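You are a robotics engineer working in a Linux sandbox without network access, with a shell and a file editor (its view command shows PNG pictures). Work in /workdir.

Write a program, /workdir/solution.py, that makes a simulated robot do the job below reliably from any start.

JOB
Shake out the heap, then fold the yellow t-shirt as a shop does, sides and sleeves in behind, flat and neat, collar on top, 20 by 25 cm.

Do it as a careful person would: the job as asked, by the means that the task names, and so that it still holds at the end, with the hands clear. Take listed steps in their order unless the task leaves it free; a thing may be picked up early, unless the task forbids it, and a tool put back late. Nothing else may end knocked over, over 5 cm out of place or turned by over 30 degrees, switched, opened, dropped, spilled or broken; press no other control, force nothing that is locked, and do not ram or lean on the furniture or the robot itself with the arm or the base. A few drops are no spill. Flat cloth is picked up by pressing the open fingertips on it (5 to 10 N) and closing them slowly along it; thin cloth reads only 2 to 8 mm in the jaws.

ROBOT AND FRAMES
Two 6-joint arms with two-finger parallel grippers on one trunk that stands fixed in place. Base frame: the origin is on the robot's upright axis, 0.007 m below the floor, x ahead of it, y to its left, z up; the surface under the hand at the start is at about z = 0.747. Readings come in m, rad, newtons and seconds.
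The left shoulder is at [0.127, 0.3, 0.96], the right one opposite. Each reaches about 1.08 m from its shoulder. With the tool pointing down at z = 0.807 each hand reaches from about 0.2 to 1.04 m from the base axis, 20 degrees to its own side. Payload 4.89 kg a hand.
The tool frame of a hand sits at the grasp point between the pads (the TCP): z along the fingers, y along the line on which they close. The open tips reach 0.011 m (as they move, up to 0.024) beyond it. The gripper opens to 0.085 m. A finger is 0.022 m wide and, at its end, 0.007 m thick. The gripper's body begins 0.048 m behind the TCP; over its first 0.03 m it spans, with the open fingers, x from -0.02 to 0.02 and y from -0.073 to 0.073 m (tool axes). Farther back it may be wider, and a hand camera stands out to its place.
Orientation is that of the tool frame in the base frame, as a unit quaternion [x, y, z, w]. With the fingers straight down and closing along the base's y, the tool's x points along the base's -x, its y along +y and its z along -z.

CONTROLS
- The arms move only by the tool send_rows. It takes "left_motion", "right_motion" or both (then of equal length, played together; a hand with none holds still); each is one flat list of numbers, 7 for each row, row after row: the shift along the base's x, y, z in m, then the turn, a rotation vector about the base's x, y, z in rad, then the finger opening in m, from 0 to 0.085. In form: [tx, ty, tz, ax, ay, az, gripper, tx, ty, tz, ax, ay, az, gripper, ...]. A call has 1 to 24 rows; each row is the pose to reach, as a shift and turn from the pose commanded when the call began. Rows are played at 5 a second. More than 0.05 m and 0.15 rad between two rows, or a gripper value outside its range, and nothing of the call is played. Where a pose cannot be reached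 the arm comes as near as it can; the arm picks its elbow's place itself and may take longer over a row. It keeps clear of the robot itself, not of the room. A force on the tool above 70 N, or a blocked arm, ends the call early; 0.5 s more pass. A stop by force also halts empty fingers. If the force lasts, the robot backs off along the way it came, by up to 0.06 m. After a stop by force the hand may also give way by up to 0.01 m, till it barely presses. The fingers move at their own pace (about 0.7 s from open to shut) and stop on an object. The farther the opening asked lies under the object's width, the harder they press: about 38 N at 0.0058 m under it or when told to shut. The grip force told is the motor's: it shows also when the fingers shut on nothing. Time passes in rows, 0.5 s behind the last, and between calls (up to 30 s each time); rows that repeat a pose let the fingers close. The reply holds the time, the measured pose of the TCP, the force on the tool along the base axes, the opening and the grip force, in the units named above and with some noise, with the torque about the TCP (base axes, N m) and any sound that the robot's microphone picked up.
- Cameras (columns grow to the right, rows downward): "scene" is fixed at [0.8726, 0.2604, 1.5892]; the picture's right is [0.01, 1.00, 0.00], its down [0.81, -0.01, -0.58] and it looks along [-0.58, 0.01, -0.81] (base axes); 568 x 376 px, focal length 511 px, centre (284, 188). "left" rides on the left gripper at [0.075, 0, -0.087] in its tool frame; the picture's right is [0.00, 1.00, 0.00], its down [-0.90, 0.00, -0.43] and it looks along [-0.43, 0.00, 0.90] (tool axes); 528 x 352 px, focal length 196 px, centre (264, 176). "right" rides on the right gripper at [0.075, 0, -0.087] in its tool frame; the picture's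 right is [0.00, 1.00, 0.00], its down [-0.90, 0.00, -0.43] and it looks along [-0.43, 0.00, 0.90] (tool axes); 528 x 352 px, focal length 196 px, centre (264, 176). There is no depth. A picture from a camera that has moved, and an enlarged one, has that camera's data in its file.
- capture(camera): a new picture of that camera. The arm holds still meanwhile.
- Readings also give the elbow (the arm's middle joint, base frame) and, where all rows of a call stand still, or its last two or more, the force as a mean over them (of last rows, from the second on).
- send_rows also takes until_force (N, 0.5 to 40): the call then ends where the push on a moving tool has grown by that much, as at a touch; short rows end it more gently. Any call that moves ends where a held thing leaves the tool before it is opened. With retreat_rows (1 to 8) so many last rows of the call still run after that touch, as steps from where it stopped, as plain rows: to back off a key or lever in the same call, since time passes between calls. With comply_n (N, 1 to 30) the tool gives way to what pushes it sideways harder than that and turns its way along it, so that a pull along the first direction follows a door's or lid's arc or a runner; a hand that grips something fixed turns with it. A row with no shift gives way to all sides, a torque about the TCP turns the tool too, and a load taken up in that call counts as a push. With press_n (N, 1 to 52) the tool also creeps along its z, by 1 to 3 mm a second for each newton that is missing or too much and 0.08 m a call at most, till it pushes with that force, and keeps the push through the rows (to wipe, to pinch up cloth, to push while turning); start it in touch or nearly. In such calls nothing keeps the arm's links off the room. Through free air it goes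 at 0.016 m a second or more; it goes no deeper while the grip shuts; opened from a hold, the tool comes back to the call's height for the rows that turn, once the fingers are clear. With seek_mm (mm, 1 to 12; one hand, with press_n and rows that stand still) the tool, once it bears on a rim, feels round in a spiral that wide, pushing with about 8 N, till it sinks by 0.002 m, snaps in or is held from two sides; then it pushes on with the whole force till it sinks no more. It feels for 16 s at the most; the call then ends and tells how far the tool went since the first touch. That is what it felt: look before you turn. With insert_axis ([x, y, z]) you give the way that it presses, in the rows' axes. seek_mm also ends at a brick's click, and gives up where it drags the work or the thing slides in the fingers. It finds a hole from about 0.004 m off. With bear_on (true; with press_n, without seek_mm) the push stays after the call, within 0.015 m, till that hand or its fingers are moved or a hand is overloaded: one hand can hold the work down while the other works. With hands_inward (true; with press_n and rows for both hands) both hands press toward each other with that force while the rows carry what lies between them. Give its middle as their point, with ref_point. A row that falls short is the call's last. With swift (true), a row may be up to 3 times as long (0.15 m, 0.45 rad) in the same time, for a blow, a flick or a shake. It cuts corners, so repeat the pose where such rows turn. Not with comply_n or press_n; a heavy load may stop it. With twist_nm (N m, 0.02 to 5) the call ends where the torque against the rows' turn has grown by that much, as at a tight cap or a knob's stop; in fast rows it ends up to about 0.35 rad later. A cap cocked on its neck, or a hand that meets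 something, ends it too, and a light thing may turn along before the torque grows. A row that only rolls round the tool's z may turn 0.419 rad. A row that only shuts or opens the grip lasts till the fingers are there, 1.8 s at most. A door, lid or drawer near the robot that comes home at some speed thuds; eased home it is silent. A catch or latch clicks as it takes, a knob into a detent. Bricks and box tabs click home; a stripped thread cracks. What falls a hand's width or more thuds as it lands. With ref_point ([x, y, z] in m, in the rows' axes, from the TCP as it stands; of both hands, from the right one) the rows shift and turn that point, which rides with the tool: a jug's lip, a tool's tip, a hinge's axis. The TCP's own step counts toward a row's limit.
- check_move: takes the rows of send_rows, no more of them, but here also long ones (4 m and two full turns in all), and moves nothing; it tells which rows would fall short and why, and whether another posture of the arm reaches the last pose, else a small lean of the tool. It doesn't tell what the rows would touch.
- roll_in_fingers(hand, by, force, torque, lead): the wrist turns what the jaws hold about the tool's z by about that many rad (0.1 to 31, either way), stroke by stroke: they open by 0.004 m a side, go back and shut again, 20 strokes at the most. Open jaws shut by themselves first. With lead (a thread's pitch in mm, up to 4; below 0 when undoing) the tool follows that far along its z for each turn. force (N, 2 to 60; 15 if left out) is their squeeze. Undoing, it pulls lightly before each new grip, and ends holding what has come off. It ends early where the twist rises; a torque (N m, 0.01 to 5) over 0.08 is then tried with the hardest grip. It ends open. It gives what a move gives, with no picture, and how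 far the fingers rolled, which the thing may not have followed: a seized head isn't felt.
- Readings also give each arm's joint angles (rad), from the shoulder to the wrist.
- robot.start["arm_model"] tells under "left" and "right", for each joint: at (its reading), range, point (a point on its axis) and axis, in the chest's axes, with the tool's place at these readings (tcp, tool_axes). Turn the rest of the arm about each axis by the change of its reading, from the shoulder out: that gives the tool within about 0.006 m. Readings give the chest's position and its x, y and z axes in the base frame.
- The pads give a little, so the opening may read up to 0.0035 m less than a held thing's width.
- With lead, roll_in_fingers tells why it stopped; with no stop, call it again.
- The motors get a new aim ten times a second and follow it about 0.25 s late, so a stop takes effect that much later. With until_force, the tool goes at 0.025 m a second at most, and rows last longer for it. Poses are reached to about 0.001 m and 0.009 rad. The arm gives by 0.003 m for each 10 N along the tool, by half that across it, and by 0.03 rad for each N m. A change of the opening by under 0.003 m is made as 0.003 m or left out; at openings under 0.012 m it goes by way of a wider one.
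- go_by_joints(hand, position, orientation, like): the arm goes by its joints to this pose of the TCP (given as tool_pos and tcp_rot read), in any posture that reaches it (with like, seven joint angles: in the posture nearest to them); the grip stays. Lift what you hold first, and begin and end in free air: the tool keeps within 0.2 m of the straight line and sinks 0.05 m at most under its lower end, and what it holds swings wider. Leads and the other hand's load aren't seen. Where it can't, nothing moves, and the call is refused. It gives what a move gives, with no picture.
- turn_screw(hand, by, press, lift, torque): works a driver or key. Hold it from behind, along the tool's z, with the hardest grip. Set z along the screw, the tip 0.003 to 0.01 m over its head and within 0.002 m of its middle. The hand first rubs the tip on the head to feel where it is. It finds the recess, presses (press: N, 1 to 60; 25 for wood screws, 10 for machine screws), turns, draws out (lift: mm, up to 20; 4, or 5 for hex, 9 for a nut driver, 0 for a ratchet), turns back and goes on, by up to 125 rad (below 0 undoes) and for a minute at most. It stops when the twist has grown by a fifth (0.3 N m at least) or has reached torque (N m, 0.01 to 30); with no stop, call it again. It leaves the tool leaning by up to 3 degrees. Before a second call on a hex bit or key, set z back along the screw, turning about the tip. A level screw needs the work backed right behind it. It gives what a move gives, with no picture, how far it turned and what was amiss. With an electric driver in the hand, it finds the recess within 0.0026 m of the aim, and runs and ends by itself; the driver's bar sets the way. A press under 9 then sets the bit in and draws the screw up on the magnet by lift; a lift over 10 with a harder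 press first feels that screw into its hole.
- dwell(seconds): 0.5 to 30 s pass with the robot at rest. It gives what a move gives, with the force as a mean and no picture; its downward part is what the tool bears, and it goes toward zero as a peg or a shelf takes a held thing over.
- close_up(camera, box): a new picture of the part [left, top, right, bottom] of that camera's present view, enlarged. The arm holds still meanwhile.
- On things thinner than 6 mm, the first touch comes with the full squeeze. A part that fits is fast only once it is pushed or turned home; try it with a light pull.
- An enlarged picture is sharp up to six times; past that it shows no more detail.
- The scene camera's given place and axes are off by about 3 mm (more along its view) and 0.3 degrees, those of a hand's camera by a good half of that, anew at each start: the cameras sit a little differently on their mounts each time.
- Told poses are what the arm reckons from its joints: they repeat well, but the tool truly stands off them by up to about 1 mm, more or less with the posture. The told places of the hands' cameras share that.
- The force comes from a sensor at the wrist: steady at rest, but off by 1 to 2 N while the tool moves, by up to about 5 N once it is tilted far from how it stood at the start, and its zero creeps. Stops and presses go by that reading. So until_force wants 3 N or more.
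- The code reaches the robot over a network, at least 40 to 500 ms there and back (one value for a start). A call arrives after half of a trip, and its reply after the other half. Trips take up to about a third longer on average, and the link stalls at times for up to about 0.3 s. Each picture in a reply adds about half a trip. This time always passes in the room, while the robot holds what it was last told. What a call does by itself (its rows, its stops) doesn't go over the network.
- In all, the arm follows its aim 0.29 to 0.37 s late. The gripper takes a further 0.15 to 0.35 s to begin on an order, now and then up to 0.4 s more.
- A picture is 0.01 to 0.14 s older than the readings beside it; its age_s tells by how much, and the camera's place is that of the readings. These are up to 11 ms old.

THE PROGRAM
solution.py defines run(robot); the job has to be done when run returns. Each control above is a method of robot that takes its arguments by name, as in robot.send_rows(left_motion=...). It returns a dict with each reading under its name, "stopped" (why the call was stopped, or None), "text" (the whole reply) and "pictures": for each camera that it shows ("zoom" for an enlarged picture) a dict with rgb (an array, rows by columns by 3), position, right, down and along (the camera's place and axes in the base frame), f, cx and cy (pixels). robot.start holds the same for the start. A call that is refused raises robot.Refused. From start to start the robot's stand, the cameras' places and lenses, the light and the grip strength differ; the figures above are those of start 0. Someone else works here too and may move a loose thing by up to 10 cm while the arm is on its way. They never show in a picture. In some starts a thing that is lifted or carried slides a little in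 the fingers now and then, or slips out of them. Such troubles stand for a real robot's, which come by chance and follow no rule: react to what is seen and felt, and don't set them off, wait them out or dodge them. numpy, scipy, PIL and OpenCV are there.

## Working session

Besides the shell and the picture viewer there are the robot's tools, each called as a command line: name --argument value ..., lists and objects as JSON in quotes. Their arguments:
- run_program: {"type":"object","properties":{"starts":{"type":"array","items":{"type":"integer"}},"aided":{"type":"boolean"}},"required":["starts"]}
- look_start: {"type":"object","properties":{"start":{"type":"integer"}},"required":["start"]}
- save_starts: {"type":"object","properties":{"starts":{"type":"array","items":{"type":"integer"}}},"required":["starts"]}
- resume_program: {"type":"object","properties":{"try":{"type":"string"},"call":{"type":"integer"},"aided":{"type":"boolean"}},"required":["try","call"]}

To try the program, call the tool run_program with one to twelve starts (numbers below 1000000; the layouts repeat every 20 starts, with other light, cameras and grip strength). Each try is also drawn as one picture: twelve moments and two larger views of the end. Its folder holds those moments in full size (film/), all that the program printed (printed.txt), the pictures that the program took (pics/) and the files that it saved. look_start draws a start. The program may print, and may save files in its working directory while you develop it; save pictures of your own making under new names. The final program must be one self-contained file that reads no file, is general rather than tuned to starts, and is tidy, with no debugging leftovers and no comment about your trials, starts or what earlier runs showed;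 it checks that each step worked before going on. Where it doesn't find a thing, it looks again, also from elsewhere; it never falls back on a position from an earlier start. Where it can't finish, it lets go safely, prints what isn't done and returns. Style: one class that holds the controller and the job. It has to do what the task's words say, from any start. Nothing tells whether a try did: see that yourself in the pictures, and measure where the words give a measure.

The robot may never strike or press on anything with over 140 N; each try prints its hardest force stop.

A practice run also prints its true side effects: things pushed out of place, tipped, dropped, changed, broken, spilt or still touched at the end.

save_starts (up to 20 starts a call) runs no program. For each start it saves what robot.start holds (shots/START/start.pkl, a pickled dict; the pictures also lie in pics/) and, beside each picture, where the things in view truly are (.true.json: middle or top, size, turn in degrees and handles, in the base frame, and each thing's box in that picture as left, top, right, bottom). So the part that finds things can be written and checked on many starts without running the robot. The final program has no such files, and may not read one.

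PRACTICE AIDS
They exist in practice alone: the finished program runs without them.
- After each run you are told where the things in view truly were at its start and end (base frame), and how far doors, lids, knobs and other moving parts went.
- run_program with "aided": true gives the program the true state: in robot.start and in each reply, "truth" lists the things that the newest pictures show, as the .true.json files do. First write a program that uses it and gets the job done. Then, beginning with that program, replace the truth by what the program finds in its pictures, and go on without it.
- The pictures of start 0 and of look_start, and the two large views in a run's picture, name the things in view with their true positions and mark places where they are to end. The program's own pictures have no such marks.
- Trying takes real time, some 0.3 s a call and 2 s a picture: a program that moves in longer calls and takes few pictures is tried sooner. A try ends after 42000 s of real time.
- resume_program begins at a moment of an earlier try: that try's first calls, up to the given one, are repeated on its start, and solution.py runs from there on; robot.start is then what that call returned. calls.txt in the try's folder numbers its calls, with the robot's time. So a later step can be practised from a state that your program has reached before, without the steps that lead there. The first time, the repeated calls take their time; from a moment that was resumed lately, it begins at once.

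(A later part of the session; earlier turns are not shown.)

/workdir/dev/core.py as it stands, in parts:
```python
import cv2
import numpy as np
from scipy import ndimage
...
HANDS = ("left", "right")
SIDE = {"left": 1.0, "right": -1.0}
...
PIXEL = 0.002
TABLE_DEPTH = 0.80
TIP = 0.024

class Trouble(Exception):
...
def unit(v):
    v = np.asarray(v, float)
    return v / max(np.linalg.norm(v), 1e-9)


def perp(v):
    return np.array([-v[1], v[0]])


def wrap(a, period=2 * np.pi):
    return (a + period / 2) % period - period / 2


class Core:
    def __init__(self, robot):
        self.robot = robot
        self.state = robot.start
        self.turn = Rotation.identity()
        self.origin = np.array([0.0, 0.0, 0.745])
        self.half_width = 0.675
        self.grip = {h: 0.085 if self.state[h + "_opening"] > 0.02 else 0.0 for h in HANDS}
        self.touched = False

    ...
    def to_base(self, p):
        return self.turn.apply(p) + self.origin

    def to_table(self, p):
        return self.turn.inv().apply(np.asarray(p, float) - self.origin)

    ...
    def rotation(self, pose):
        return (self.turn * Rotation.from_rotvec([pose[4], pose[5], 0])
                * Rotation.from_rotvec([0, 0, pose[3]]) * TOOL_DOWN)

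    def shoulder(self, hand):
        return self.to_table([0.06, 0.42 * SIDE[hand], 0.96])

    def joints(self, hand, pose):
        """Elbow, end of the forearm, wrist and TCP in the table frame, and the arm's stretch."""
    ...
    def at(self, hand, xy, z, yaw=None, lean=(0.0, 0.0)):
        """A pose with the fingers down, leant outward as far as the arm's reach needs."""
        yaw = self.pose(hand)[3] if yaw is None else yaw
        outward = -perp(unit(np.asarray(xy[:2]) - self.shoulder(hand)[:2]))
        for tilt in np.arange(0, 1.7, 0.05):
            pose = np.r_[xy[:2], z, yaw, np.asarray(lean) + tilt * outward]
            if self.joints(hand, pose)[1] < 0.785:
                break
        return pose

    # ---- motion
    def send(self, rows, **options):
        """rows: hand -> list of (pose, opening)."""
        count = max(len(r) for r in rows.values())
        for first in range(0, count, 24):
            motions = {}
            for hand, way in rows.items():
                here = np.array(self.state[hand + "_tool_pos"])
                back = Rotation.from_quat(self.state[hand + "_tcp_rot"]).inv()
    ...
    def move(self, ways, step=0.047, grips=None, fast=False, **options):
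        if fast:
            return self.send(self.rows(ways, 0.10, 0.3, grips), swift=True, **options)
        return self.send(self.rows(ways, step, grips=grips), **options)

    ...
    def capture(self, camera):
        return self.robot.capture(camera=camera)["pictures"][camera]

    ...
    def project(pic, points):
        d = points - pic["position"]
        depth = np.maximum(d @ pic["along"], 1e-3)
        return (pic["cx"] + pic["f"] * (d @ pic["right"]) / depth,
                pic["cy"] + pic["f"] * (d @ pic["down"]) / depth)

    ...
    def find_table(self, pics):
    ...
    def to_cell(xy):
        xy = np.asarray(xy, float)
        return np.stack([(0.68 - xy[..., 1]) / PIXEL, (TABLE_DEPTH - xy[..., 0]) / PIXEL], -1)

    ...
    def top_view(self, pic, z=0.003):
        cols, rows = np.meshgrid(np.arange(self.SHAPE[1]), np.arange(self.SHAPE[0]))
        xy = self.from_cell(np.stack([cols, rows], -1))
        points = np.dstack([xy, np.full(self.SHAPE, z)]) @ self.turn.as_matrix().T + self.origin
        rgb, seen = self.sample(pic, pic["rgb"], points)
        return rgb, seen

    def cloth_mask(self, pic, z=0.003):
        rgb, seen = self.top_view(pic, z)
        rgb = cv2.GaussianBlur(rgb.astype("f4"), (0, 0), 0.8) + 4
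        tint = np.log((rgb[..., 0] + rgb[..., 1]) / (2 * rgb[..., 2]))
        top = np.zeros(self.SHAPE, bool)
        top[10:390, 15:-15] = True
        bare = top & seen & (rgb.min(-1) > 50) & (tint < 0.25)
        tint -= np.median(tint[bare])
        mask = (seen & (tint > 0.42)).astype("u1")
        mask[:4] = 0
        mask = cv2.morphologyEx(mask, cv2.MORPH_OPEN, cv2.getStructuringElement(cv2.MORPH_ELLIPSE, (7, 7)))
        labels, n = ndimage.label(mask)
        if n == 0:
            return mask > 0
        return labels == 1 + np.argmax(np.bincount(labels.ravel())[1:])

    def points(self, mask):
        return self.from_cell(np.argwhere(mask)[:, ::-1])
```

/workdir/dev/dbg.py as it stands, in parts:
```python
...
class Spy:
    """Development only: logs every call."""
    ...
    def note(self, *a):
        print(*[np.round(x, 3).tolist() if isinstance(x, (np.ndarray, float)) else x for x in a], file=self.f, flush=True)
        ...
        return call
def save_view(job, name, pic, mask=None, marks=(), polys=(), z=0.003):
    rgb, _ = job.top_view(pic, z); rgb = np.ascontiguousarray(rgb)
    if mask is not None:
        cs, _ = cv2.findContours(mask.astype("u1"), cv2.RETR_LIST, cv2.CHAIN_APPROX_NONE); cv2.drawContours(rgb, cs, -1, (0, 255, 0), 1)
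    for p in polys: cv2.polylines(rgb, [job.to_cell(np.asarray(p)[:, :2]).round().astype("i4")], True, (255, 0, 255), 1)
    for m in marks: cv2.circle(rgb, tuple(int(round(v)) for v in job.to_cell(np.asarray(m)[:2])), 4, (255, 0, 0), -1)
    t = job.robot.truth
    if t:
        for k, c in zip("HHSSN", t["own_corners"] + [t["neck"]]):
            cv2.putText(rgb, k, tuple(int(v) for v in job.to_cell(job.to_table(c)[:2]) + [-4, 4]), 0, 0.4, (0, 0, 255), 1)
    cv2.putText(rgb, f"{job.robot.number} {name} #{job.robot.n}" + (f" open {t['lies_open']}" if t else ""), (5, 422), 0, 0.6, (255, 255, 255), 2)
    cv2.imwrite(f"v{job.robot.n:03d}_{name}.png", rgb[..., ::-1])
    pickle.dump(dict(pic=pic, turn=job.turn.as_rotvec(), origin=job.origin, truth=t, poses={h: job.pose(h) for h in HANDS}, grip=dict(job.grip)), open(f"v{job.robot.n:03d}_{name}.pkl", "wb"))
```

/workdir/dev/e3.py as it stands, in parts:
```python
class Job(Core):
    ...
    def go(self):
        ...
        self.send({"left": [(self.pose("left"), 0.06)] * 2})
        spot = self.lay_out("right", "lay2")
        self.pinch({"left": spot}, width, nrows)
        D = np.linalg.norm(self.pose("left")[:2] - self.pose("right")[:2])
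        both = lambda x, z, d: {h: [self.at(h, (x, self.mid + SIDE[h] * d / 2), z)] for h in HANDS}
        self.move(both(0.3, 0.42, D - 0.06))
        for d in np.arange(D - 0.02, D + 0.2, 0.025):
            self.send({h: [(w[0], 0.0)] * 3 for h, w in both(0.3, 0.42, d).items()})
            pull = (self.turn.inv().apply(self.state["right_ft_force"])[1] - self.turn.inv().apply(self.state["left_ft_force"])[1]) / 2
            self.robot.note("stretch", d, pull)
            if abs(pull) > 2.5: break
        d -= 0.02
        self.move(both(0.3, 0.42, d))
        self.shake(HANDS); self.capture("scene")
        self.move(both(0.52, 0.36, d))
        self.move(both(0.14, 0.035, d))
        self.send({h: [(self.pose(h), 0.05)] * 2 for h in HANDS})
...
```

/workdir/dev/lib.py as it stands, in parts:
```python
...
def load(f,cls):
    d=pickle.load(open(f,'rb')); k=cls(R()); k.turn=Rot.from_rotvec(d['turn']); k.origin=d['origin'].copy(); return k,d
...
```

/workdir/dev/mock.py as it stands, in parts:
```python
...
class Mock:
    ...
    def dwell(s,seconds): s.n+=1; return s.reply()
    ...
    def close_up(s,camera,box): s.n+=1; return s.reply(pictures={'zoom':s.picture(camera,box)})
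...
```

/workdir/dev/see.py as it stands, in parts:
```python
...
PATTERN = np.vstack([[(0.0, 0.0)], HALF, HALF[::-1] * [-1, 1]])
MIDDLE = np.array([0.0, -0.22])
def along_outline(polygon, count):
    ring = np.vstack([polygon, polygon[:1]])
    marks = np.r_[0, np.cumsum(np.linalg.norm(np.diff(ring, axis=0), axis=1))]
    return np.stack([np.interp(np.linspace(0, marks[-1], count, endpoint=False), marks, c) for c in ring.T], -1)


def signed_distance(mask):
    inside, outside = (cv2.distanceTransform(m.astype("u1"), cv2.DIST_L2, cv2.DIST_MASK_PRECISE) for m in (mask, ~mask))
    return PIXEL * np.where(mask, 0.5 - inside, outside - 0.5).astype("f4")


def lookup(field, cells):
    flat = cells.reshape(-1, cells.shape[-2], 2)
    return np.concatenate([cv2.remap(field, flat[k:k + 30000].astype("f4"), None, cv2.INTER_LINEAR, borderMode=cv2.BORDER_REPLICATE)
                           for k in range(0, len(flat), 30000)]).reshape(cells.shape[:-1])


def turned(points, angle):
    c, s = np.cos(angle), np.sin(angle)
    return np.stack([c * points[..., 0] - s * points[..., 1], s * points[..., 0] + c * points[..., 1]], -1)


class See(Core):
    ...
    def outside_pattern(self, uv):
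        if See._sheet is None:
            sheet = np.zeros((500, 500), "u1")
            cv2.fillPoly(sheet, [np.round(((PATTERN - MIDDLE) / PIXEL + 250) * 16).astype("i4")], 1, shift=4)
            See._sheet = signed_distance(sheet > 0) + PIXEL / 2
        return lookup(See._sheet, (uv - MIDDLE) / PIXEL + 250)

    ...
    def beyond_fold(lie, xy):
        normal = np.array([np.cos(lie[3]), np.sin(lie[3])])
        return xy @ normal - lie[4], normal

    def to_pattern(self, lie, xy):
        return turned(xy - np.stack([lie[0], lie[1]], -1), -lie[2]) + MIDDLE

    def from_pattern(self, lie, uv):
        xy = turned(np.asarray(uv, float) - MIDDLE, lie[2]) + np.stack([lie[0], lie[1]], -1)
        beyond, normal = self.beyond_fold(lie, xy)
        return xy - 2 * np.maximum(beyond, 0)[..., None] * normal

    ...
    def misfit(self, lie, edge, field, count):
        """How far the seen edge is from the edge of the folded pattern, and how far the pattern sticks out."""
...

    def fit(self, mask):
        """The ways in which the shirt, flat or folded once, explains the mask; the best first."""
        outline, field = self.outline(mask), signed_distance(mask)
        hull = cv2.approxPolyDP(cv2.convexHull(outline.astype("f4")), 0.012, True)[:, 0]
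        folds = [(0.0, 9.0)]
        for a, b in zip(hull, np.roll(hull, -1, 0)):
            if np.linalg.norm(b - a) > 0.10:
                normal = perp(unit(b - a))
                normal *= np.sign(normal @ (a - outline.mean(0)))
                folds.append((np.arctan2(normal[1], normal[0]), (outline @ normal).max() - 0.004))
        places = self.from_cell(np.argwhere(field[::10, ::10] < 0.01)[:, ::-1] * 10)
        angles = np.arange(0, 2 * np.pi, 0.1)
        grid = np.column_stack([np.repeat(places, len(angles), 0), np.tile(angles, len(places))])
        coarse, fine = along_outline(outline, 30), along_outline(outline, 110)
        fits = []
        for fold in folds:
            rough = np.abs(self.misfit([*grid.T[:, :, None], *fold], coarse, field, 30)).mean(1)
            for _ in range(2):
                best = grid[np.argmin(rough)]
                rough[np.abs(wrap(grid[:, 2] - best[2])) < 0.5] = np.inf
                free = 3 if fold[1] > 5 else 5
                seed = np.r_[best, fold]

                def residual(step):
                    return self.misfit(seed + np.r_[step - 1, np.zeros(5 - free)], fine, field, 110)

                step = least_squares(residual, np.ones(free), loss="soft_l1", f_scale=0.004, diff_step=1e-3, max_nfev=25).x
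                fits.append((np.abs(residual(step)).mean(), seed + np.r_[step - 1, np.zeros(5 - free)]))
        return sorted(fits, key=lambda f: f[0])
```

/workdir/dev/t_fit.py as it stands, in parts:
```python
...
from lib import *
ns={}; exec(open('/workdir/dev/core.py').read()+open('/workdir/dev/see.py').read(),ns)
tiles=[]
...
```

View /workdir/dev/o.png

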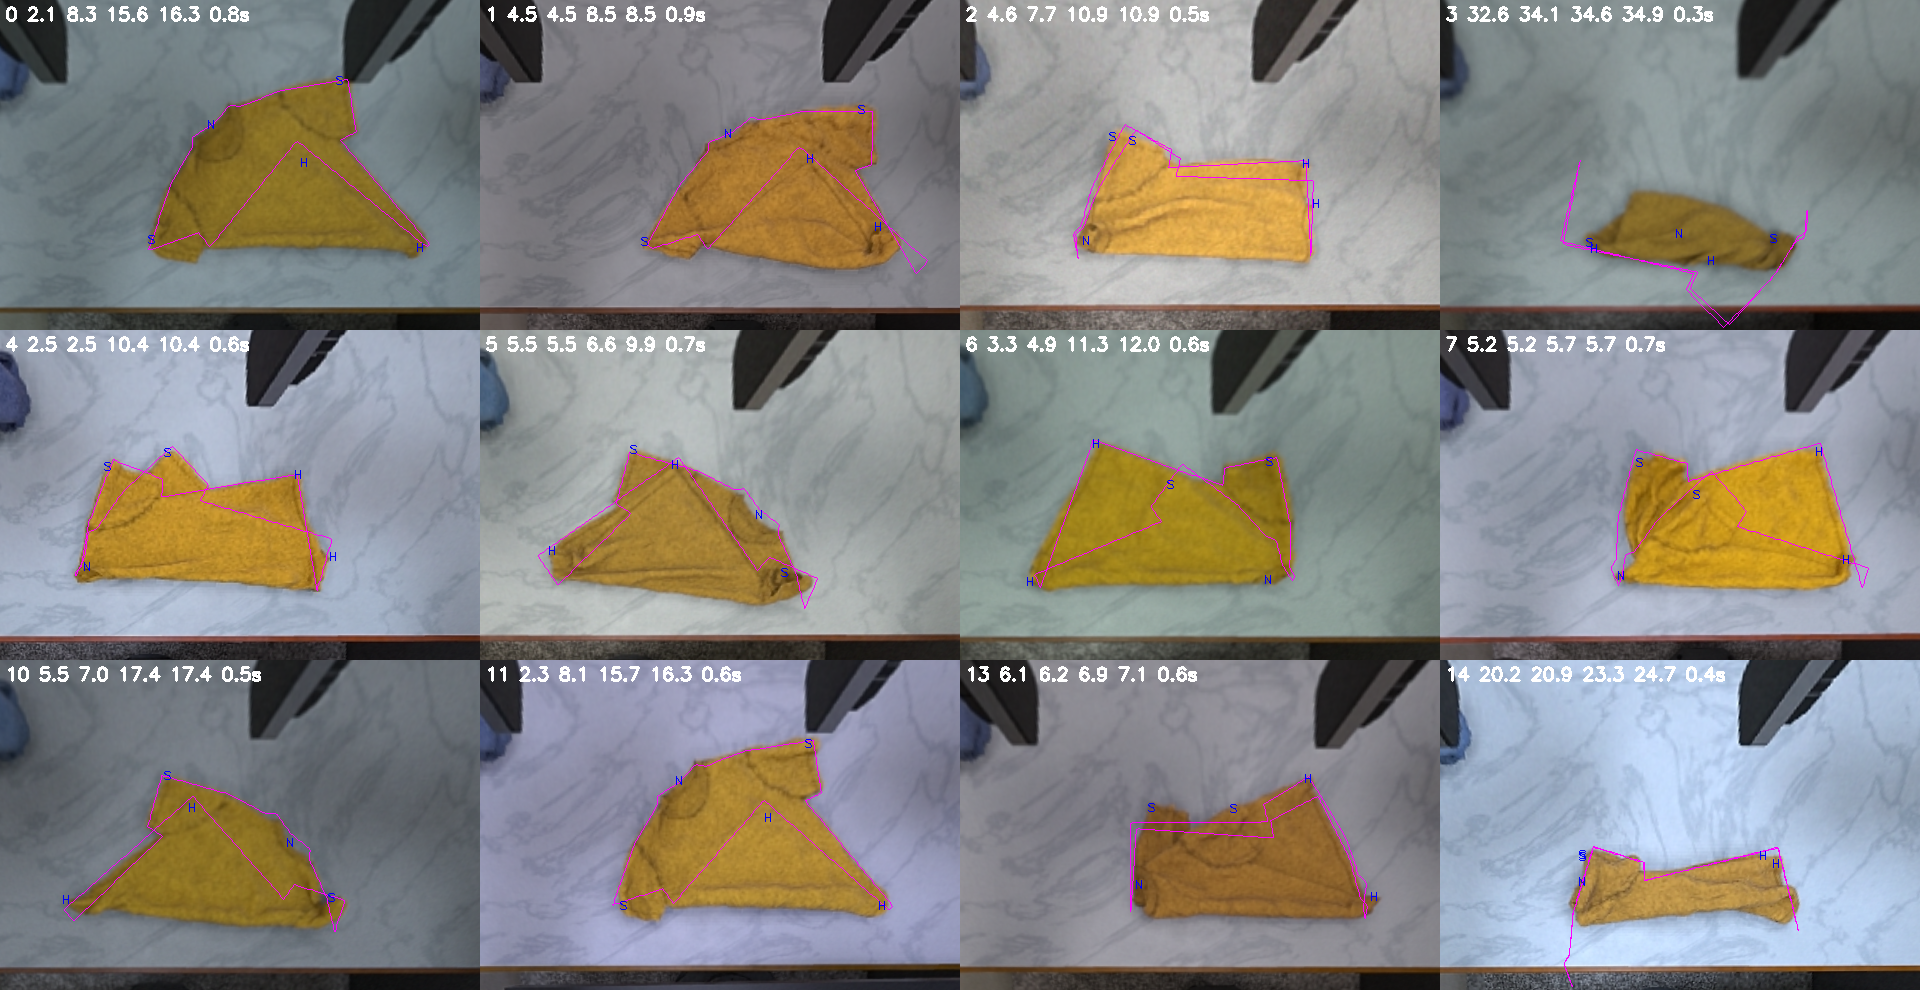

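```bash
cd /workdir; python3 - <<'E'
s=open('dev/core.py').read()
s=s.replace("import cv2\n","from itertools import permutations, product\n\nimport cv2\n",1)
s=s.replace("TIP = 0.024","TIP = 0.023")
old=s[s.index("        for tilt in np.arange(0, 1.7, 0.05):"):s.index("    # ---- motion")]
new='''        pose = np.r_[xy[:2], z, yaw, lean]
        for _ in range(34):
            stretch = self.joints(hand, pose)[1]
            if 0.17 < stretch < 0.795:
                break
            pose[4:] += 0.05 * outward * np.sign(stretch - 0.5)
        return pose

    def body(self, hand, pose):
        """The arm and its hand as balls: centres and radii."""
        (upper, elbow, forearm, knuckle, wrist, tcp), _ = self.joints(hand, pose)
        root = self.shoulder(hand) + upper - elbow
        tool = [(0, 0, 0, 0.025), (0, 0, -0.08, 0.04), (0, 0, -0.13, 0.045), (0, 0, -0.185, 0.045),
                (0, 0.045, -0.06, 0.028), (0, -0.045, -0.06, 0.028), (0.075, 0, -0.095, 0.035)]
        tool = np.array(tool)
        centres = np.vstack([np.linspace(root, upper, 4)[1:], np.linspace(elbow, forearm, 6), (forearm + knuckle) / 2,
                             knuckle, wrist, tcp + (self.turn.inv() * self.rotation(pose)).apply(tool[:, :3])])
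        return centres, np.r_[np.full(4, 0.065), np.full(8, 0.055), tool[:, 3]]

    def room(self, poses):
        """The least gap that the arms leave to each other, the trunk, the walls and their wrists' stops."""
        bodies = [self.body(h, poses[h]) for h in HANDS]
        (a, ra), (b, rb) = bodies
        gaps = [(np.linalg.norm(a[:, None] - b, axis=-1) - ra[:, None] - rb).min()]
        for hand, (centres, radii) in zip(HANDS, bodies):
            gaps.append((np.minimum(self.half_width + 0.05 - np.abs(centres[:, 1]), TABLE_DEPTH + 0.01 - centres[:, 0]) - radii).min())
            gaps.append((np.linalg.norm(self.to_base(centres[4:])[:, :2], axis=1) - radii[4:]).min() - 0.15)
            out = centres[11] - self.shoulder(hand)
            gaps.append(0.3 * (2.9 - max(abs(poses[hand][3]), abs(poses[hand][3] - np.arctan2(out[1], out[0])))))
        return min(gaps)

'''
s=s.replace(old,new)
old=s[s.index("    def cloth_mask(self, pic, z=0.003):"):s.index("    def points(self, mask):")]
new='''    def tint(self, pic):
        """How much yellower than the table each cell of the top view is; NaN where the camera doesn't see it."""
        rgb, seen = self.top_view(pic)
        rows, cols = np.indices(pic["rgb"].shape[:2])
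        down, aside = (rows - pic["cy"]) / pic["f"], np.abs(cols - pic["cx"]) / pic["f"]
        clear = ((down < 0.09) | (aside < 0.28) & (down < 0.42)).astype("u1")
        seen &= self.top_view({**pic, "rgb": clear})[0] > 0
        rgb = cv2.GaussianBlur(rgb.astype("f4"), (0, 0), 0.8) + 4
        tint = np.log((rgb[..., 0] + rgb[..., 1]) / (2 * rgb[..., 2]))
        bare = (seen & (rgb.min(-1) > 30))[10:390, 15:-15]
        paler = tint[10:390, 15:-15][bare]
        tint -= np.median(paler[paler < np.percentile(paler, 20) + 0.2])
        return np.where(seen, tint, np.nan)

    def cloth_mask(self, pics):
        tint = np.nan_to_num(np.fmin.reduce([self.tint(pic) for pic in pics]))
        mask = (tint > 0.42).astype("u1")
        mask[:4] = 0
        mask = cv2.morphologyEx(mask, cv2.MORPH_OPEN, cv2.getStructuringElement(cv2.MORPH_ELLIPSE, (7, 7)))
        labels, n = ndimage.label(mask)
        if n == 0:
            return mask > 0
        return ndimage.binary_fill_holes(labels == 1 + np.argmax(np.bincount(labels.ravel())[1:]))

'''
s=s.replace(old,new)
open('dev/core.py','w').write(s)
E
cat > dev/job.py <<'E'

HEM, SLEEVE, SHOULDER = np.array([0.172, -0.465]), np.array([0.262, -0.107]), np.array([0.135, -0.033])
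WIDTH, LENGTH = 0.20, 0.25
HOVER, HANG = 0.16, 0.53


class Job(See):
    # ---- looking
    def survey(self):
        self.move({h: [self.at(h, (0.36, 0.17 * SIDE[h]), 0.615, 0.0)] for h in HANDS}, fast=True, grips={h: 0.085 for h in HANDS})
        pics = [self.capture(h) for h in HANDS]
        self.find_table(pics)
        self.mid = np.clip(0.5 * self.to_table([0.6, 0, 0.75])[1], -0.13, 0.03)
        self.feel_table(self.cloth_mask(pics))
        self.find_table(pics)
        self.near = np.clip(self.to_table([0.42, self.to_base([0.1, self.mid, 0])[1], 0.75])[0], 0.05, 0.14)
        self.holds = []
        self.robot.note("table", self.origin, self.turn.as_rotvec(), self.half_width, "mid", self.mid, "near", self.near)

    def feel_table(self, mask):
        places = np.array(list(product((0.2, 0.25, 0.3, 0.35), np.arange(-0.36, -0.05, 0.03))))
        free = lookup(signed_distance(mask), self.to_cell(places))
        place = places[np.argmax(np.minimum(free, 0.15) + 0.1 * places[:, 1])]
        self.move({"right": [self.at("right", place, 0.25, 0.0), self.at("right", place, 0.07, 0.0)]}, grips={"right": 0.035}, step=0.047)
        if not self.move({"right": [self.at("right", place, -0.02)]}, until_force=4.0):
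            raise Trouble("the table's top was not felt")
        self.origin[2] += self.pose("right")[2] - TIP

    def lookouts(self):
        return {h: self.at(h, (self.near + 0.12, self.mid + 0.15 * SIDE[h]), 0.56, 0.0) for h in HANDS}

    def look(self, tag="look"):
        ways = {}
        for hand, lookout in self.lookouts().items():
            pose = self.pose(hand)
            ways[hand] = [self.at(hand, pose[:2], max(pose[2], HOVER)), lookout]
        self.move(ways, fast=True, grips={h: 0.085 for h in HANDS})
        self.pics = [self.capture(h) for h in HANDS]
        self.mask = self.cloth_mask(self.pics)
        if self.mask.sum() * PIXEL ** 2 < 0.008:
            raise Trouble("the shirt is not to be seen")
        self.field = signed_distance(self.mask)
        self.area = self.mask.sum() * PIXEL ** 2
        return self.mask

    def corners(self):
        """The corners of the seen outline: tip, the way inward and sharpness."""
        outline, cloth = self.outline(self.mask), self.points(self.mask)
        disc = cv2.getStructuringElement(cv2.MORPH_ELLIPSE, (41, 41)).astype("f4")
        sharp = 1 - 2 * lookup(cv2.filter2D(self.mask.astype("f4"), -1, disc / disc.sum()), self.to_cell(outline))
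        found = []
        for k in np.argsort(-sharp):
            if sharp[k] > 0.08 and all(np.linalg.norm(outline[k] - tip) > 0.06 for tip, _, _ in found):
                near = cloth[np.linalg.norm(cloth - outline[k], axis=1) < 0.05]
                found.append((outline[k], unit(near.mean(0) - outline[k]), sharp[k]))
        return found

    def drift(self, hand, spot):
        """How far the cloth round a spot lies from where it was last seen, as the hand above it sees it."""
        pic = self.capture(hand)
        self.hover_pic = pic
        tint = self.tint(pic)
        now = np.where(np.isnan(tint), 0, np.where(tint > 0.42, 1, -1)).astype("f4")
        col, row = np.round(self.to_cell(spot)).astype(int) + 100
        now = np.pad(now, 100)[row - 40:row + 41, col - 40:col + 41]
        was = np.pad(np.where(self.mask, 1, -1).astype("f4"), 100, constant_values=-1)[row - 60:row + 61, col - 60:col + 61]
        offsets = np.hypot(*(np.indices((41, 41)) - 20))
        wrong = (1 - cv2.matchTemplate(was, now, cv2.TM_CCORR) / max(np.abs(now).sum(), 1)) / 2
        best = np.unravel_index(np.argmin(wrong + 0.001 * offsets), wrong.shape)
        return (np.array(best) - 20) * PIXEL, wrong[best]

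    # ---- pinching
    def plan(self, spots, course, wish=None):
        """Gives each spot (place, way inward) a hand and a turn of the wrist, so that the arms have room all the way."""
        best = None
        for order in permutations(HANDS, len(spots)):
            for flips in product((0.0, np.pi), repeat=len(spots)):
                start = {h: self.at(h, xy, TIP, wrap(np.arctan2(inward[1], inward[0]) - np.pi / 2 + flip))
                         for h, (xy, inward), flip in zip(order, spots, flips)}
                given = dict(zip(order, spots))
                ways = course(start, given)
                rest = {h: self.aside(h) for h in HANDS}
                steps = [{**rest, **start}] + [{**rest, **{h: w[k] for h, w in ways.items()}} for k in range(len(ways[order[0]]))]
                steps.append({h: (self.pose(h) + 2 * (steps[0][h] + [0, 0, HOVER, 0, 0, 0])) / 3 for h in HANDS})
                room = min(self.room(step) for step in steps)
                tilt = max(abs(perp(given[h][1]) @ start[h][4:]) + 0.3 * np.linalg.norm(start[h][4:]) for h in order)
                score = min(room, 0.05) - 0.15 * tilt - 0.002 * sum(abs(start[h][3]) for h in order) + (wish(start) if wish else 0)
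                if best is None or score > best["score"]:
                    best = dict(score=score, room=room, tilt=tilt, start=start, spots=given, course=course)
        return best

    def aside(self, hand):
        return self.at(hand, (self.near + 0.08, self.mid + 0.36 * SIDE[hand]), 0.35, 0.0)

    def pinch(self, plan, width=0.04, thick=0.008, shift=True, slack=0.015):
        start, spots = plan["start"], plan["spots"]
        self.robot.note("plan", "room", plan["room"], "tilt", plan["tilt"], {h: p.round(3).tolist() for h, p in start.items()})
        above = {h: [self.at(h, start[h][:2], HOVER, start[h][3]) if h in start else self.aside(h)] for h in HANDS}
        self.move(above, fast=True, grips={h: width for h in start})
        drifts = {h: self.drift(h, start[h][:2]) for h in start}
        self.robot.note("drift", {h: (d.round(3).tolist(), round(float(w), 3)) for h, (d, w) in drifts.items()})
        if any(np.linalg.norm(d) > slack or wrong > 0.15 for d, wrong in drifts.values()) and not self.moved:
            self.moved = True
            return False
        self.moved = False
        self.drifts = {h: np.clip(d, -slack, slack) for h, (d, _) in drifts.items()}
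        places = {h: start[h][:2] + self.drifts[h] for h in start}
        if self.move({h: [self.at(h, places[h], TIP + thick, start[h][3])] for h in start}):
            return False
        rows = {}
        for h in start:
            pose, inward = self.pose(h), np.r_[spots[h][1], 0, 0, 0, 0] * (width / 2 if shift else 0)
            rows[h] = [(pose, width)] * (2 + int(thick / 0.004)) + [(pose + k * inward, (1 - k) * width) for k in (0.3, 0.6, 1.0)]
        self.send(rows, press_n=7.0)
        if any(self.state[h + "_opening"] > 0.012 for h in start):
            self.state = self.robot.dwell(seconds=0.5)
        self.robot.note("pinched", {h: (round(float(self.pose(h)[2]), 4), self.state[h + "_opening"]) for h in start})
        return self.holding(start)

    def holding(self, hands):
        return all(self.state[h + "_opening"] > 0.0008 for h in hands)

    def let_go(self):
        self.send({h: [(self.pose(h), max(self.grip[h], 0.05))] for h in HANDS})

    # ---- spreading
    def in_line(self, x, y, z, span, yaws, lean=0.0):
        return {h: self.at(h, (x, y + SIDE[h] * span / 2), z, yaws[h], (0.0, -lean)) for h in HANDS}

    def raising(self, start, x, y, span=None):
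        """From the table to the hanging pose, with the line between the hands turned along the table's edge."""
        left, right = start["left"][:2], start["right"][:2]
        chord, centre = left - right, (left + right) / 2
        swing = wrap(np.pi / 2 - np.arctan2(chord[1], chord[0]))
        length = max(np.linalg.norm(chord) - 0.02, 0.13)
        ways = {h: [] for h in HANDS}
        for k, z in ((0.0, 0.10), (0.3, 0.30), (0.65, 0.45), (1.0, HANG)):
            half = turned(unit(chord), k * swing) * (length + k * k * (max(span or 0, length) - length)) / 2
            for h in HANDS:
                ways[h].append(self.at(h, centre + k * (np.array([x, y]) - centre) + SIDE[h] * half, z, start[h][3] + k * swing))
        return ways

    def spread(self, spots, span=None, offset=0.0, flip=None):
        """Takes the shirt at two spots, stretches and shakes it in the air and draws it down onto the table."""
        def toward(start):
            body_far = perp(start["right"][:2] - start["left"][:2]) @ (self.points(self.mask).mean(0) - start["left"][:2]) > 0
            return flip is None or body_far != flip

        def ends(start):
            first, last = (self.near + 0.52, self.near) if toward(start) else (self.near - 0.06, self.near + 0.45)
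            first_is_left = np.linalg.norm(start["left"][:2] - spots[0][0]) < np.linalg.norm(start["right"][:2] - spots[0][0])
            return first, last, self.mid + (offset if first_is_left else -offset)

        def course(start, given):
            first, _, y = ends(start)
            return self.raising(start, first, y, span and span - 0.04)

        plan = self.plan(spots, course, lambda start: 0.01 * toward(start))
        if plan["room"] < -0.01:
            self.robot.note("no room", plan["room"])
            return None
        if not self.pinch(plan, slack=0.015 if self.area > 0.06 else 0.03):
            return False
        start = {h: self.pose(h) for h in HANDS}
        first, last, y = ends(start)
        ways = course(start, None)
        self.holds = []
        if self.send(self.rows(ways, 0.075, 0.3), swift=True) or not self.holding(HANDS):
            return False
        yaws = {h: ways[h][-1][3] for h in HANDS}
        self.robot.note("raised", {h: self.state[h + "_opening"] for h in HANDS}, "toward", toward(start))
        wide = {h: self.pose(h) for h in HANDS}
        for h in HANDS:
            wide[h][1] = y + SIDE[h] * (span + 0.06 if span else 0.6) / 2
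        self.move({h: [wide[h]] for h in HANDS}, until_force=3.5)
        if not self.holding(HANDS):
            return False
        span = self.pose("left")[1] - self.pose("right")[1] - 0.02
        self.robot.note("span", span, self.state["left_ft_force"], self.state["right_ft_force"])
        way = np.sign(last - first)
        top, back = self.in_line(first, y, HANG, span, yaws), self.in_line(first + 0.09 * way, y, HANG + 0.07, span, yaws)
        for h in HANDS:
            back[h][4:] = top[h][4:] = self.pose(h)[4:]
        if self.send({h: [(p[h], 0.0) for p in (top, back, back, top, top, back, back, top, top, top)] for h in HANDS}, swift=True):
            return False
        self.robot.capture(camera="scene")
        lean = np.clip((self.to_base([last, y, 0])[0] - 0.32) / 0.25, 0, 0.5) if way < 0 else 0.0
        steps = [self.in_line(first + k * (last - first), y, HANG + k * (TIP + 0.012 - HANG), span, yaws, k * lean) for k in (0.25, 0.5, 0.75, 1.0)]
        rows = self.rows({h: [s[h] for s in steps] for h in HANDS}, 0.06, 0.3)
        clear = self.in_line(last + 0.02 * way, y, 0.10, span, yaws, lean)
        for h in HANDS:
            rows[h] += [(steps[-1][h], 0.0), (steps[-1][h], 0.035), (clear[h], 0.035)]
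        if self.send(rows, swift=True):
            return False
        self.holds = [steps[-1][min(HANDS, key=lambda h: np.linalg.norm(start[h][:2] - xy))][:2] for xy, _ in spots]
        return True

    def toss(self, spot):
        """Lifts the shirt at one spot, shakes it and draws it along the table."""
        def course(start, given):
            (h, pose), = start.items()
            return {h: [self.at(h, pose[:2], 0.25, pose[3]), self.at(h, (self.near + 0.25, self.mid - 0.15 * SIDE[h]), 0.66, 0.0)]}

        plan = self.plan([spot], course)
        self.holds = []
        if not self.pinch(plan, slack=0.03):
            return False
        h, = plan["start"]
        ways = course({h: self.pose(h)}, None)
        rows, top = self.rows(ways, 0.08, 0.3), ways[h][-1]
        low = top + [0, 0.07 * SIDE[h], -0.10, 0.35, 0, 0]
        rows[h] += [(p, 0.0) for p in (top, low, low, top, top, low, low, top, top)]
        if self.send(rows, swift=True) or not self.holding([h]):
            return False
        end = self.at(h, (self.near + 0.12, self.mid + 0.28 * SIDE[h]), 0.05, 1.2 * SIDE[h])
        rows = self.rows({h: [end]}, 0.07, 0.3)
        rows[h] += [(end, 0.0), (end, 0.05)]
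        return not self.send(rows, swift=True)

    def bare(self, lie, uv, gap=0.03):
        """Whether this point of the pattern is there on the table, with no other part of the shirt on or under it."""
        xy = self.from_pattern(lie, [uv])
        beyond, normal = self.beyond_fold(lie, xy)
        both = self.to_pattern(lie, np.vstack([xy, xy - 2 * beyond[:, None] * normal]))
        other = both[np.argmax(np.linalg.norm(both - uv, axis=1))]
        alone = beyond[0] < -1 or np.linalg.norm(other - uv) < 0.09 or self.outside_pattern(other[None])[0] > gap
        return alone and abs(lookup(self.field, self.to_cell(xy))[0]) < 0.03

    def corner_at(self, lie, uv, corners):
        """The seen corner that is this corner of the pattern."""
        xy = self.from_pattern(lie, [uv])[0]
        tip, inward, _ = min(corners, key=lambda c: np.linalg.norm(c[0] - xy))
        return (tip, inward) if np.linalg.norm(tip - xy) < 0.04 and self.bare(lie, uv, 0.012) else None

    def known_pairs(self, lie, corners):
        """Pairs of spots from which the shirt hangs open: spots, their distance on the cloth, and their offset from its middle."""
        hems, sleeves = ([self.corner_at(lie, key * [s, 1], corners) for s in (1, -1)] for key in (HEM, SLEEVE))
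        pairs = {}
        if all(hems):
            spots = [(tip + 0.018 * inward, inward) for tip, inward in hems]
            if self.square:
                spots = []
                for s, (tip, inward) in zip((1, -1), hems):
                    here, up, across = self.from_pattern(lie, (HEM + [(0, 0), (0, 0.01), (-0.01, 0)]) * [s, 1])
                    up = max((turned(inward, a) for a in (0.785, -0.785)), key=lambda d: d @ unit(up - here) - d @ unit(across - here))
                    spots.append((tip + 0.018 * inward + 0.008 * up, up))
            pairs["hem"] = (spots, 0.30, 0.0)
        for name, hem, sleeve in zip(("side a", "side b"), hems, sleeves):
            if hem and sleeve:
                pairs[name] = ([(tip + 0.018 * inward, inward) for tip, inward in (hem, sleeve)], 0.33, 0.04)
        if all(self.bare(lie, SHOULDER * [s, 1]) for s in (1, -1)):
            spots = []
            for s in (1, -1):
                xy, below = self.from_pattern(lie, (SHOULDER + [(0, -0.025), (0, -0.035)]) * [s, 1])
                spots.append((xy, unit(below - xy)))
            pairs["shoulders"] = (spots, 0.27, 0.0)
        return pairs

    def likely_pairs(self, corners):
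        """Pairs of seen corners, the most promising first."""
        scored = []
        for a, b in permutations(corners, 2):
            gap = np.linalg.norm(a[0] - b[0])
            score = gap + 0.3 * (a[2] + b[2]) - 0.15 * abs(a[0][0] - b[0][0])
            if self.holds:
                across = perp(unit(self.holds[0] - self.holds[1]))
                score = 3 * abs((a[0] - self.holds[0]) @ across) + 0.3 * (a[2] + b[2]) + (gap if self.tips == 0 else 0)
                for hold, weight in zip(self.holds, (self.tips >= 1, self.tips >= 2)):
                    if weight and np.linalg.norm(b[0] - hold) < 0.07:
                        score += 0.5 - 0.5 * gap
            if gap > 0.15:
                scored.append((score, [(tip + 0.018 * inward, inward) for tip, inward, _ in (a, b)]))
        return [spots for _, spots in sorted(scored, key=lambda s: -s[0])]

    # ---- folding
    def turning(self, point, inward, height=1.0, lean=0.7, land=0.018):
        """The course that carries pinched edges over the line through a point, in the given direction."""
        def course(start, given):
            ways = {}
            for h, pose in start.items():
                edge = pose[:2] + (given[h][1] * self.fold_width / 2 if given else 0)
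                reach = (point - edge) @ inward
                ways[h] = []
                for k in (0.15, 0.3, 0.45, 0.6, 0.75, 0.9, 1.0):
                    tilt = lean * k
                    tip = edge + inward * (reach - 0.003) * (1 - np.cos(np.pi * k))
                    z = height * reach * np.sin(np.pi * k) * 0.8 + land * k + 0.004
                    ways[h].append(self.at(h, tip + TIP * np.sin(tilt) * inward, z + TIP * np.cos(tilt), pose[3], tilt * perp(inward)))
            return ways
        return course

    def tucking(self, inward, flap, back, drag):
        """The course that lifts a fold line, so that the flap hangs, and lays it down with the flap beneath."""
        def course(start, given):
            ways, top = {}, flap + 0.03
            steps = [(0.25 * back, 0.4 * top, 0), (0.6 * back, 0.8 * top, 0), (back, top, 0), (back + 0.001, top, 0.2),
                     (0.5 * (back - drag), 0.5 * top, 0.45), (-drag, 0.014, 0.7)]
            for h, pose in start.items():
                ways[h] = [self.at(h, pose[:2] + along * inward, z + TIP * np.cos(tilt), pose[3], -tilt * perp(inward)) for along, z, tilt in steps]
            return ways
        return course

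    def fold(self, spots, course, onward, thick, shift=True):
        plan = self.plan(spots, course)
        if not self.pinch(plan, self.fold_width, thick, shift):
            return False
        ways = course({h: self.pose(h) for h in HANDS}, None)
        rows = self.rows(ways, 0.03, 0.13)
        for h in HANDS:
            end = ways[h][-1]
            rows[h] += [(end, 0.0), (end, 0.028)] + [(end + np.r_[onward * a, z, 0, 0, 0], 0.028) for a, z in ((0.025, 0.005), (0.045, 0.025), (0.06, 0.065))]
        return not self.send(rows)

    def side_fold(self, lie, s, line, face_up, second=False):
        """Spots, course and the way to leave for folding one side in along a line (a point and the way inward)."""
        point, inward = line
        if face_up:
            spots = [(xy + ((point - xy) @ inward) * inward, inward) for xy in self.from_pattern(lie, [(0.1 * s, -0.04), (0.1 * s, -0.448)])]
            return spots, self.tucking(inward, 0.15, 0.15, -0.005 if second else 0.03), -inward, 0.002, False
        grab = self.fold_width / 2 + 0.002
        sleeve = (0.262 - grab, -0.112) if self.at_tip else (0.232 - grab, -0.148)
        spots = [(xy, inward) for xy in self.from_pattern(lie, np.array([sleeve, (0.172 - grab, -0.447)]) * [s, 1])]
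        return spots, self.turning(point, inward), inward, 0.002, True

    def edge_line(self, point, inward):
        """The straight edge of the mask near a line."""
        outline = self.outline(self.mask)
        along, depth = (outline - point) @ perp(inward), (outline - point) @ inward
        lo, hi = np.percentile(along, [0, 100])
        marks = np.linspace(lo + 0.06, hi - 0.05, 20)
        edge = [depth[np.abs(along - m) < 0.01].min() for m in marks]
        slope, offset = np.polyfit(marks, edge, 1)
        return point + offset * inward, unit(inward - slope * perp(inward)), np.abs(edge - slope * marks - offset).max()

    def packet(self, axis):
        """Centre, axis, length and width of the mask, and how well it fills that rectangle."""
        cloth = self.points(self.mask)
        angle = np.radians(cv2.minAreaRect(cloth.astype("f4"))[2])
        axis = max((turned(np.array([1.0, 0]), angle + k * np.pi / 2) for k in range(4)), key=lambda d: d @ axis)
        (a, b), (c, d) = (np.percentile(cloth @ way, [0.05, 99.95]) for way in (axis, perp(axis)))
        return (a + b) / 2 * axis + (c + d) / 2 * perp(axis), axis, b - a, d - c, self.area / ((b - a) * (d - c))

    def show(self, tag, marks=(), lie=None):
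        polys = [] if lie is None else [self.from_pattern(lie, along_outline(PATTERN, 200))]
        save_view(self, tag, self.pics, self.mask, marks, polys)

    def zoom(self, xy, size, tag):
        pic = self.pics[0]
        u, v = self.project(pic, self.to_base([*xy, 0.0]))
        half = size * pic["f"] / np.linalg.norm(self.to_base([*xy, 0.0]) - pic["position"])
        box = [max(u - 1.5 * half, 0), max(v - half, 0), min(u + 1.5 * half, 527), min(v + half, 351)]
        close = self.robot.close_up(camera="left", box=[int(b) for b in box])["pictures"]["zoom"]
        pickle.dump(dict(pic=close, turn=self.turn.as_rotvec(), origin=self.origin, truth=self.robot.truth, xy=xy, lie=getattr(self, "lie", None)), open(f"z{self.robot.n:03d}_{tag}.pkl", "wb"))
        cv2.imwrite(f"z{self.robot.n:03d}_{tag}.png", close["rgb"][..., ::-1])
        return close

    def fold_up(self, lie, face_up):
        across, axis = turned(np.array([1.0, 0]), lie[2]), turned(np.array([0, 1.0]), lie[2])
        centre = self.from_pattern(lie, [MIDDLE])[0]
        s = 1 if across[0] > 0 else -1
        line = centre + s * across * WIDTH / 2, -s * across
        folds = [self.side_fold(lie, t, (centre + t * across * WIDTH / 2, -t * across), face_up) for t in (s, -s)]
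        plans = [self.plan(*f[:2]) for f in folds]
        self.robot.note("fold plans", [(round(p["room"], 3), round(p["tilt"], 2)) for p in plans])
        if any(p["room"] < 0.0 or p["tilt"] > 0.12 for p in plans):
            return None
        self.robot.note("FOLD face_up", face_up)
        if not self.fold(*folds[0]):
            return False
        self.look()
        point, inward, bend = self.edge_line(*line)
        seed = np.r_[lie[:3], np.arctan2(-inward[1], -inward[0]), -inward @ point]
        cost, lie = self.refine(self.mask, seed)
        self.robot.note("first fold: off", (point - line[0]) @ line[1], "turn", float(line[1] @ perp(inward)), "bend", bend, "cost", cost,
                        "u", float((lie[:2] - point) @ inward))
        flat = np.r_[lie[:3], 0, 9]
        second = self.side_fold(flat, -s, (point + WIDTH * inward, -inward), face_up, True)
        self.show("fold1", [xy for xy, _ in second[0]], lie); self.zoom(lie[:2], 0.28, "fold1")
        if cost > 0.012 or not self.fold(*second):
            return False
        self.look()
        centre, axis, length, width, fill = self.packet(axis)
        self.robot.note("second fold", length, width, fill)
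        top = centre + axis * length / 2
        if face_up:
            spots = [(top - (LENGTH - 0.008) * axis + t * (width / 2 - 0.018) * perp(axis), axis) for t in (1, -1)]
            last = spots, self.tucking(axis, 0.235, 0.17, 0.12), -axis, 0.006, False
        else:
            spots = [(top - (0.024 + self.fold_width / 2) * axis + t * 0.075 * perp(axis), -axis) for t in (1, -1)]
            last = spots, self.turning(top - LENGTH * axis, -axis, 0.7, 0.6, 0.024), -axis, 0.004, True
        self.show("fold2", [xy for xy, _ in spots]); self.zoom(centre, 0.28, "fold2")
        if width > 0.27 or not self.fold(*last):
            return False
        self.look()
        centre, axis, length, width, fill = self.packet(axis)
        self.robot.note("DONE", length, width, fill)
        self.show("fold3"); self.zoom(centre, 0.18, "fold3")
        return True

    def face_up(self):
        c = np.array(self.robot.truth["own_corners"])[:, :2]
        return bool(perp(c[2] - c[0]) @ (c[3] - c[1]) > 0)

    def go(self):
        k = STARTS.index(self.robot.number) if self.robot.number in STARTS else 0
        self.square, insist, self.at_tip, self.fold_width = k % 2 == 0, k % 3 == 0, k // 2 % 2 == 0, (0.04, 0.03)[k // 4 % 2]
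        self.robot.note("variant square", self.square, "insist", insist, "at_tip", self.at_tip, self.fold_width)
        self.moved, self.tips, best, stale, last = False, 0, 0.0, 0, None
        self.survey()
        for attempt in range(20):
            self.look()
            corners, fits = self.corners(), self.fit(self.mask)
            cost, lie = fits[0]
            flat_cost, flat = next(f for f in fits if f[1][4] > 5)
            is_flat = flat_cost < 0.0045 and all(self.corner_at(flat, key * [s, 1], corners) for key in (HEM, SLEEVE) for s in (1, -1))
            self.robot.note("LOOK area", self.area, "cost", cost, "flat", flat_cost, is_flat, "open", self.robot.truth and self.robot.truth["lies_open"])
            flip = None
            if flat_cost < 0.008:
                self.lie = flat
                self.zoom(self.from_pattern(flat, [(0, -0.04)])[0], 0.09, "neck")
            if is_flat:
                lie, face_up = flat, self.face_up()
                self.show("flat", [], lie); self.zoom(lie[:2], 0.28, "flat")
                if not insist or (last == "hem" and not face_up) or self.state["time_s"] > CAP:
                    done = self.fold_up(lie, face_up)
                    if done:
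                        return
                    if done is False:
                        self.let_go()
                        continue
                flip = face_up
            if self.state["time_s"] > CAP:
                self.show("end", [], lie)
                return
            stale = 0 if self.area > best + 0.005 or is_flat else stale + 1
            best = max(best, self.area)
            pairs = self.known_pairs(lie, corners) if cost < 0.007 else {}
            if not is_flat and last == "hem" and flat_cost < 0.008:
                pairs = dict(sorted(pairs.items(), key=lambda p: p[0] == "hem"))
            options = [(name, *pair) for name, pair in pairs.items()] + [("corners", spots, None, 0.0) for spots in self.likely_pairs(corners)[:6]]
            done = None
            if stale < 3 or pairs:
                for name, spots, span, offset in options:
                    self.robot.note("TRY", name)
                    self.show(name.replace(" ", ""), [xy for xy, _ in spots], lie if cost < 0.01 else None)
                    had_holds = bool(self.holds)
                    done = self.spread(spots, span, offset, flip)
                    if done is not None:
                        last = name
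                        self.tips = (2 if name != "corners" else self.tips + had_holds) if done else 0
                        break
            if done is None:
                tip, inward, _ = corners[np.random.default_rng(attempt).integers(min(len(corners), 4))]
                self.robot.note("TOSS"); self.show("toss", [tip])
                done, best, stale, self.tips, last = self.toss((tip + 0.018 * inward, inward)), 0.0, 0, 0, None
            if not done:
                self.robot.note("FAILED")
                self.let_go()


STARTS = [0, 1, 2, 3, 4, 5, 6, 10, 11, 13, 14, 7]
CAP = 135


def run(robot):
    Job(Spy(robot)).go()
E
python3 - <<'E'
s=open('/workdir/dev/see.py').read()
old=s[s.index("                free = 3 if fold[1] > 5 else 5"):s.index("        return sorted(fits")]
s=s.replace(old,"                fits.append(self.refine(mask, np.r_[best, fold]))\n")
s=s.replace("coarse, fine = along_outline(outline, 30), along_outline(outline, 110)","coarse = along_outline(outline, 30)")
s=s.replace('''    def fit(self, mask):''','''    def refine(self, mask, seed):
        edge, field = along_outline(self.outline(mask), 110), signed_distance(mask)
        free = 3 if seed[4] > 5 else 5

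        def lie(step):
            return seed + np.r_[step - 1, np.zeros(5 - free)]

        result = least_squares(lambda step: self.misfit(lie(step), edge, field, 110), np.ones(free),
                               loss="soft_l1", f_scale=0.004, diff_step=1e-3, max_nfev=25)
        return np.abs(result.fun).mean(), lie(result.x)

    def fit(self, mask):''')
open('/workdir/dev/see.py','w').write(s)
s=open('/workdir/dev/dbg.py').read()
s=s.replace("def save_view(job, name, pic, mask=None, marks=(), polys=(), z=0.003):\n","def save_view(job, name, pics, mask=None, marks=(), polys=(), z=0.003):\n    pic = pics[0]\n").replace("dict(pic=pic, turn","dict(pic=pic, pics=pics, holds=job.holds, turn")
s=s.replace("""    if mask is not None:
        cs""","""    if mask is not None and not polys:
        cs""")
open('/workdir/dev/dbg.py','w').write(s)
E
cat > dev/build.sh <<'E'
cd /workdir; cat dev/core.py dev/see.py dev/dbg.py dev/job.py > solution.py
E
sh dev/build.sh; python3 -c "import ast;ast.parse(open('/workdir/solution.py').read())"; ls shots; python3 - <<'E'
import json,glob
for s in range(20):
    g=sorted(glob.glob(f'/workdir/shots/{s}/pics/*true.json'))
    seen={}
    for f in g:
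        for t in json.load(open(f)): seen[t['name']]=t.get('centre') or t.get('middle') or t.get('top')
    print(s,seen)
E
```

```text
0
1
10
11
12
13
14
15
16
17
18
19
2
3
4
5
6
7
8
9Traceback (most recent call last):
  File "<stdin>", line 6, in <module>
AttributeError: 'str' object has no attribute 'get'
```

```bash
cd /workdir; python3 - <<'E'
import json,glob
for s in range(20):
    g=sorted(glob.glob(f'/workdir/shots/{s}/pics/*true.json'))
    seen={}
    for f in g:
        d=json.load(open(f))
        for t in d['things']: seen[t['name']]=t.get('centre') or t.get('middle') or t.get('top')
    print(s,seen)
E
```

```text
0 {'yellow t-shirt': [0.533, 0.166, 0.782], 'blue jeans': [0.706, 0.759, 0.781]}
1 {'yellow t-shirt': [0.539, 0.138, 0.776]}
2 {'yellow t-shirt': [0.679, -0.053, 0.774]}
3 {'yellow t-shirt': [0.628, 0.014, 0.776]}
4 {'yellow t-shirt': [0.546, -0.26, 0.771]}
5 {'yellow t-shirt': [0.58, -0.225, 0.77]}
6 {'yellow t-shirt': [0.59, -0.222, 0.783]}
7 {'yellow t-shirt': [0.533, 0.211, 0.781]}
8 {'yellow t-shirt': [0.567, 0.173, 0.771], 'blue jeans': [0.745, 0.764, 0.77]}
9 {'yellow t-shirt': [0.556, 0.141, 0.767]}
10 {'yellow t-shirt': [0.554, -0.184, 0.783], 'blue jeans': [0.858, 0.353, 0.779]}
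11 {'yellow t-shirt': [0.464, 0.102, 0.772], 'blue jeans': [0.687, 0.678, 0.771]}
12 {'yellow t-shirt': [0.461, 0.102, 0.766], 'blue jeans': [0.708, 0.695, 0.765], 'tin of metal polish': [0.93, -0.299, 0.761]}
13 {'yellow t-shirt': [0.558, 0.23, 0.775]}
14 {'yellow t-shirt': [0.603, -0.017, 0.766]}
15 {'yellow t-shirt': [0.504, 0.028, 0.77]}
16 {'yellow t-shirt': [0.514, 0.142, 0.784]}
17 {'yellow t-shirt': [0.587, -0.019, 0.768]}
18 {'yellow t-shirt': [0.532, 0.042, 0.781]}
19 {'yellow t-shirt': [0.531, 0.173, 0.78], 'blue jeans': [0.684, 0.772, 0.779]}
```

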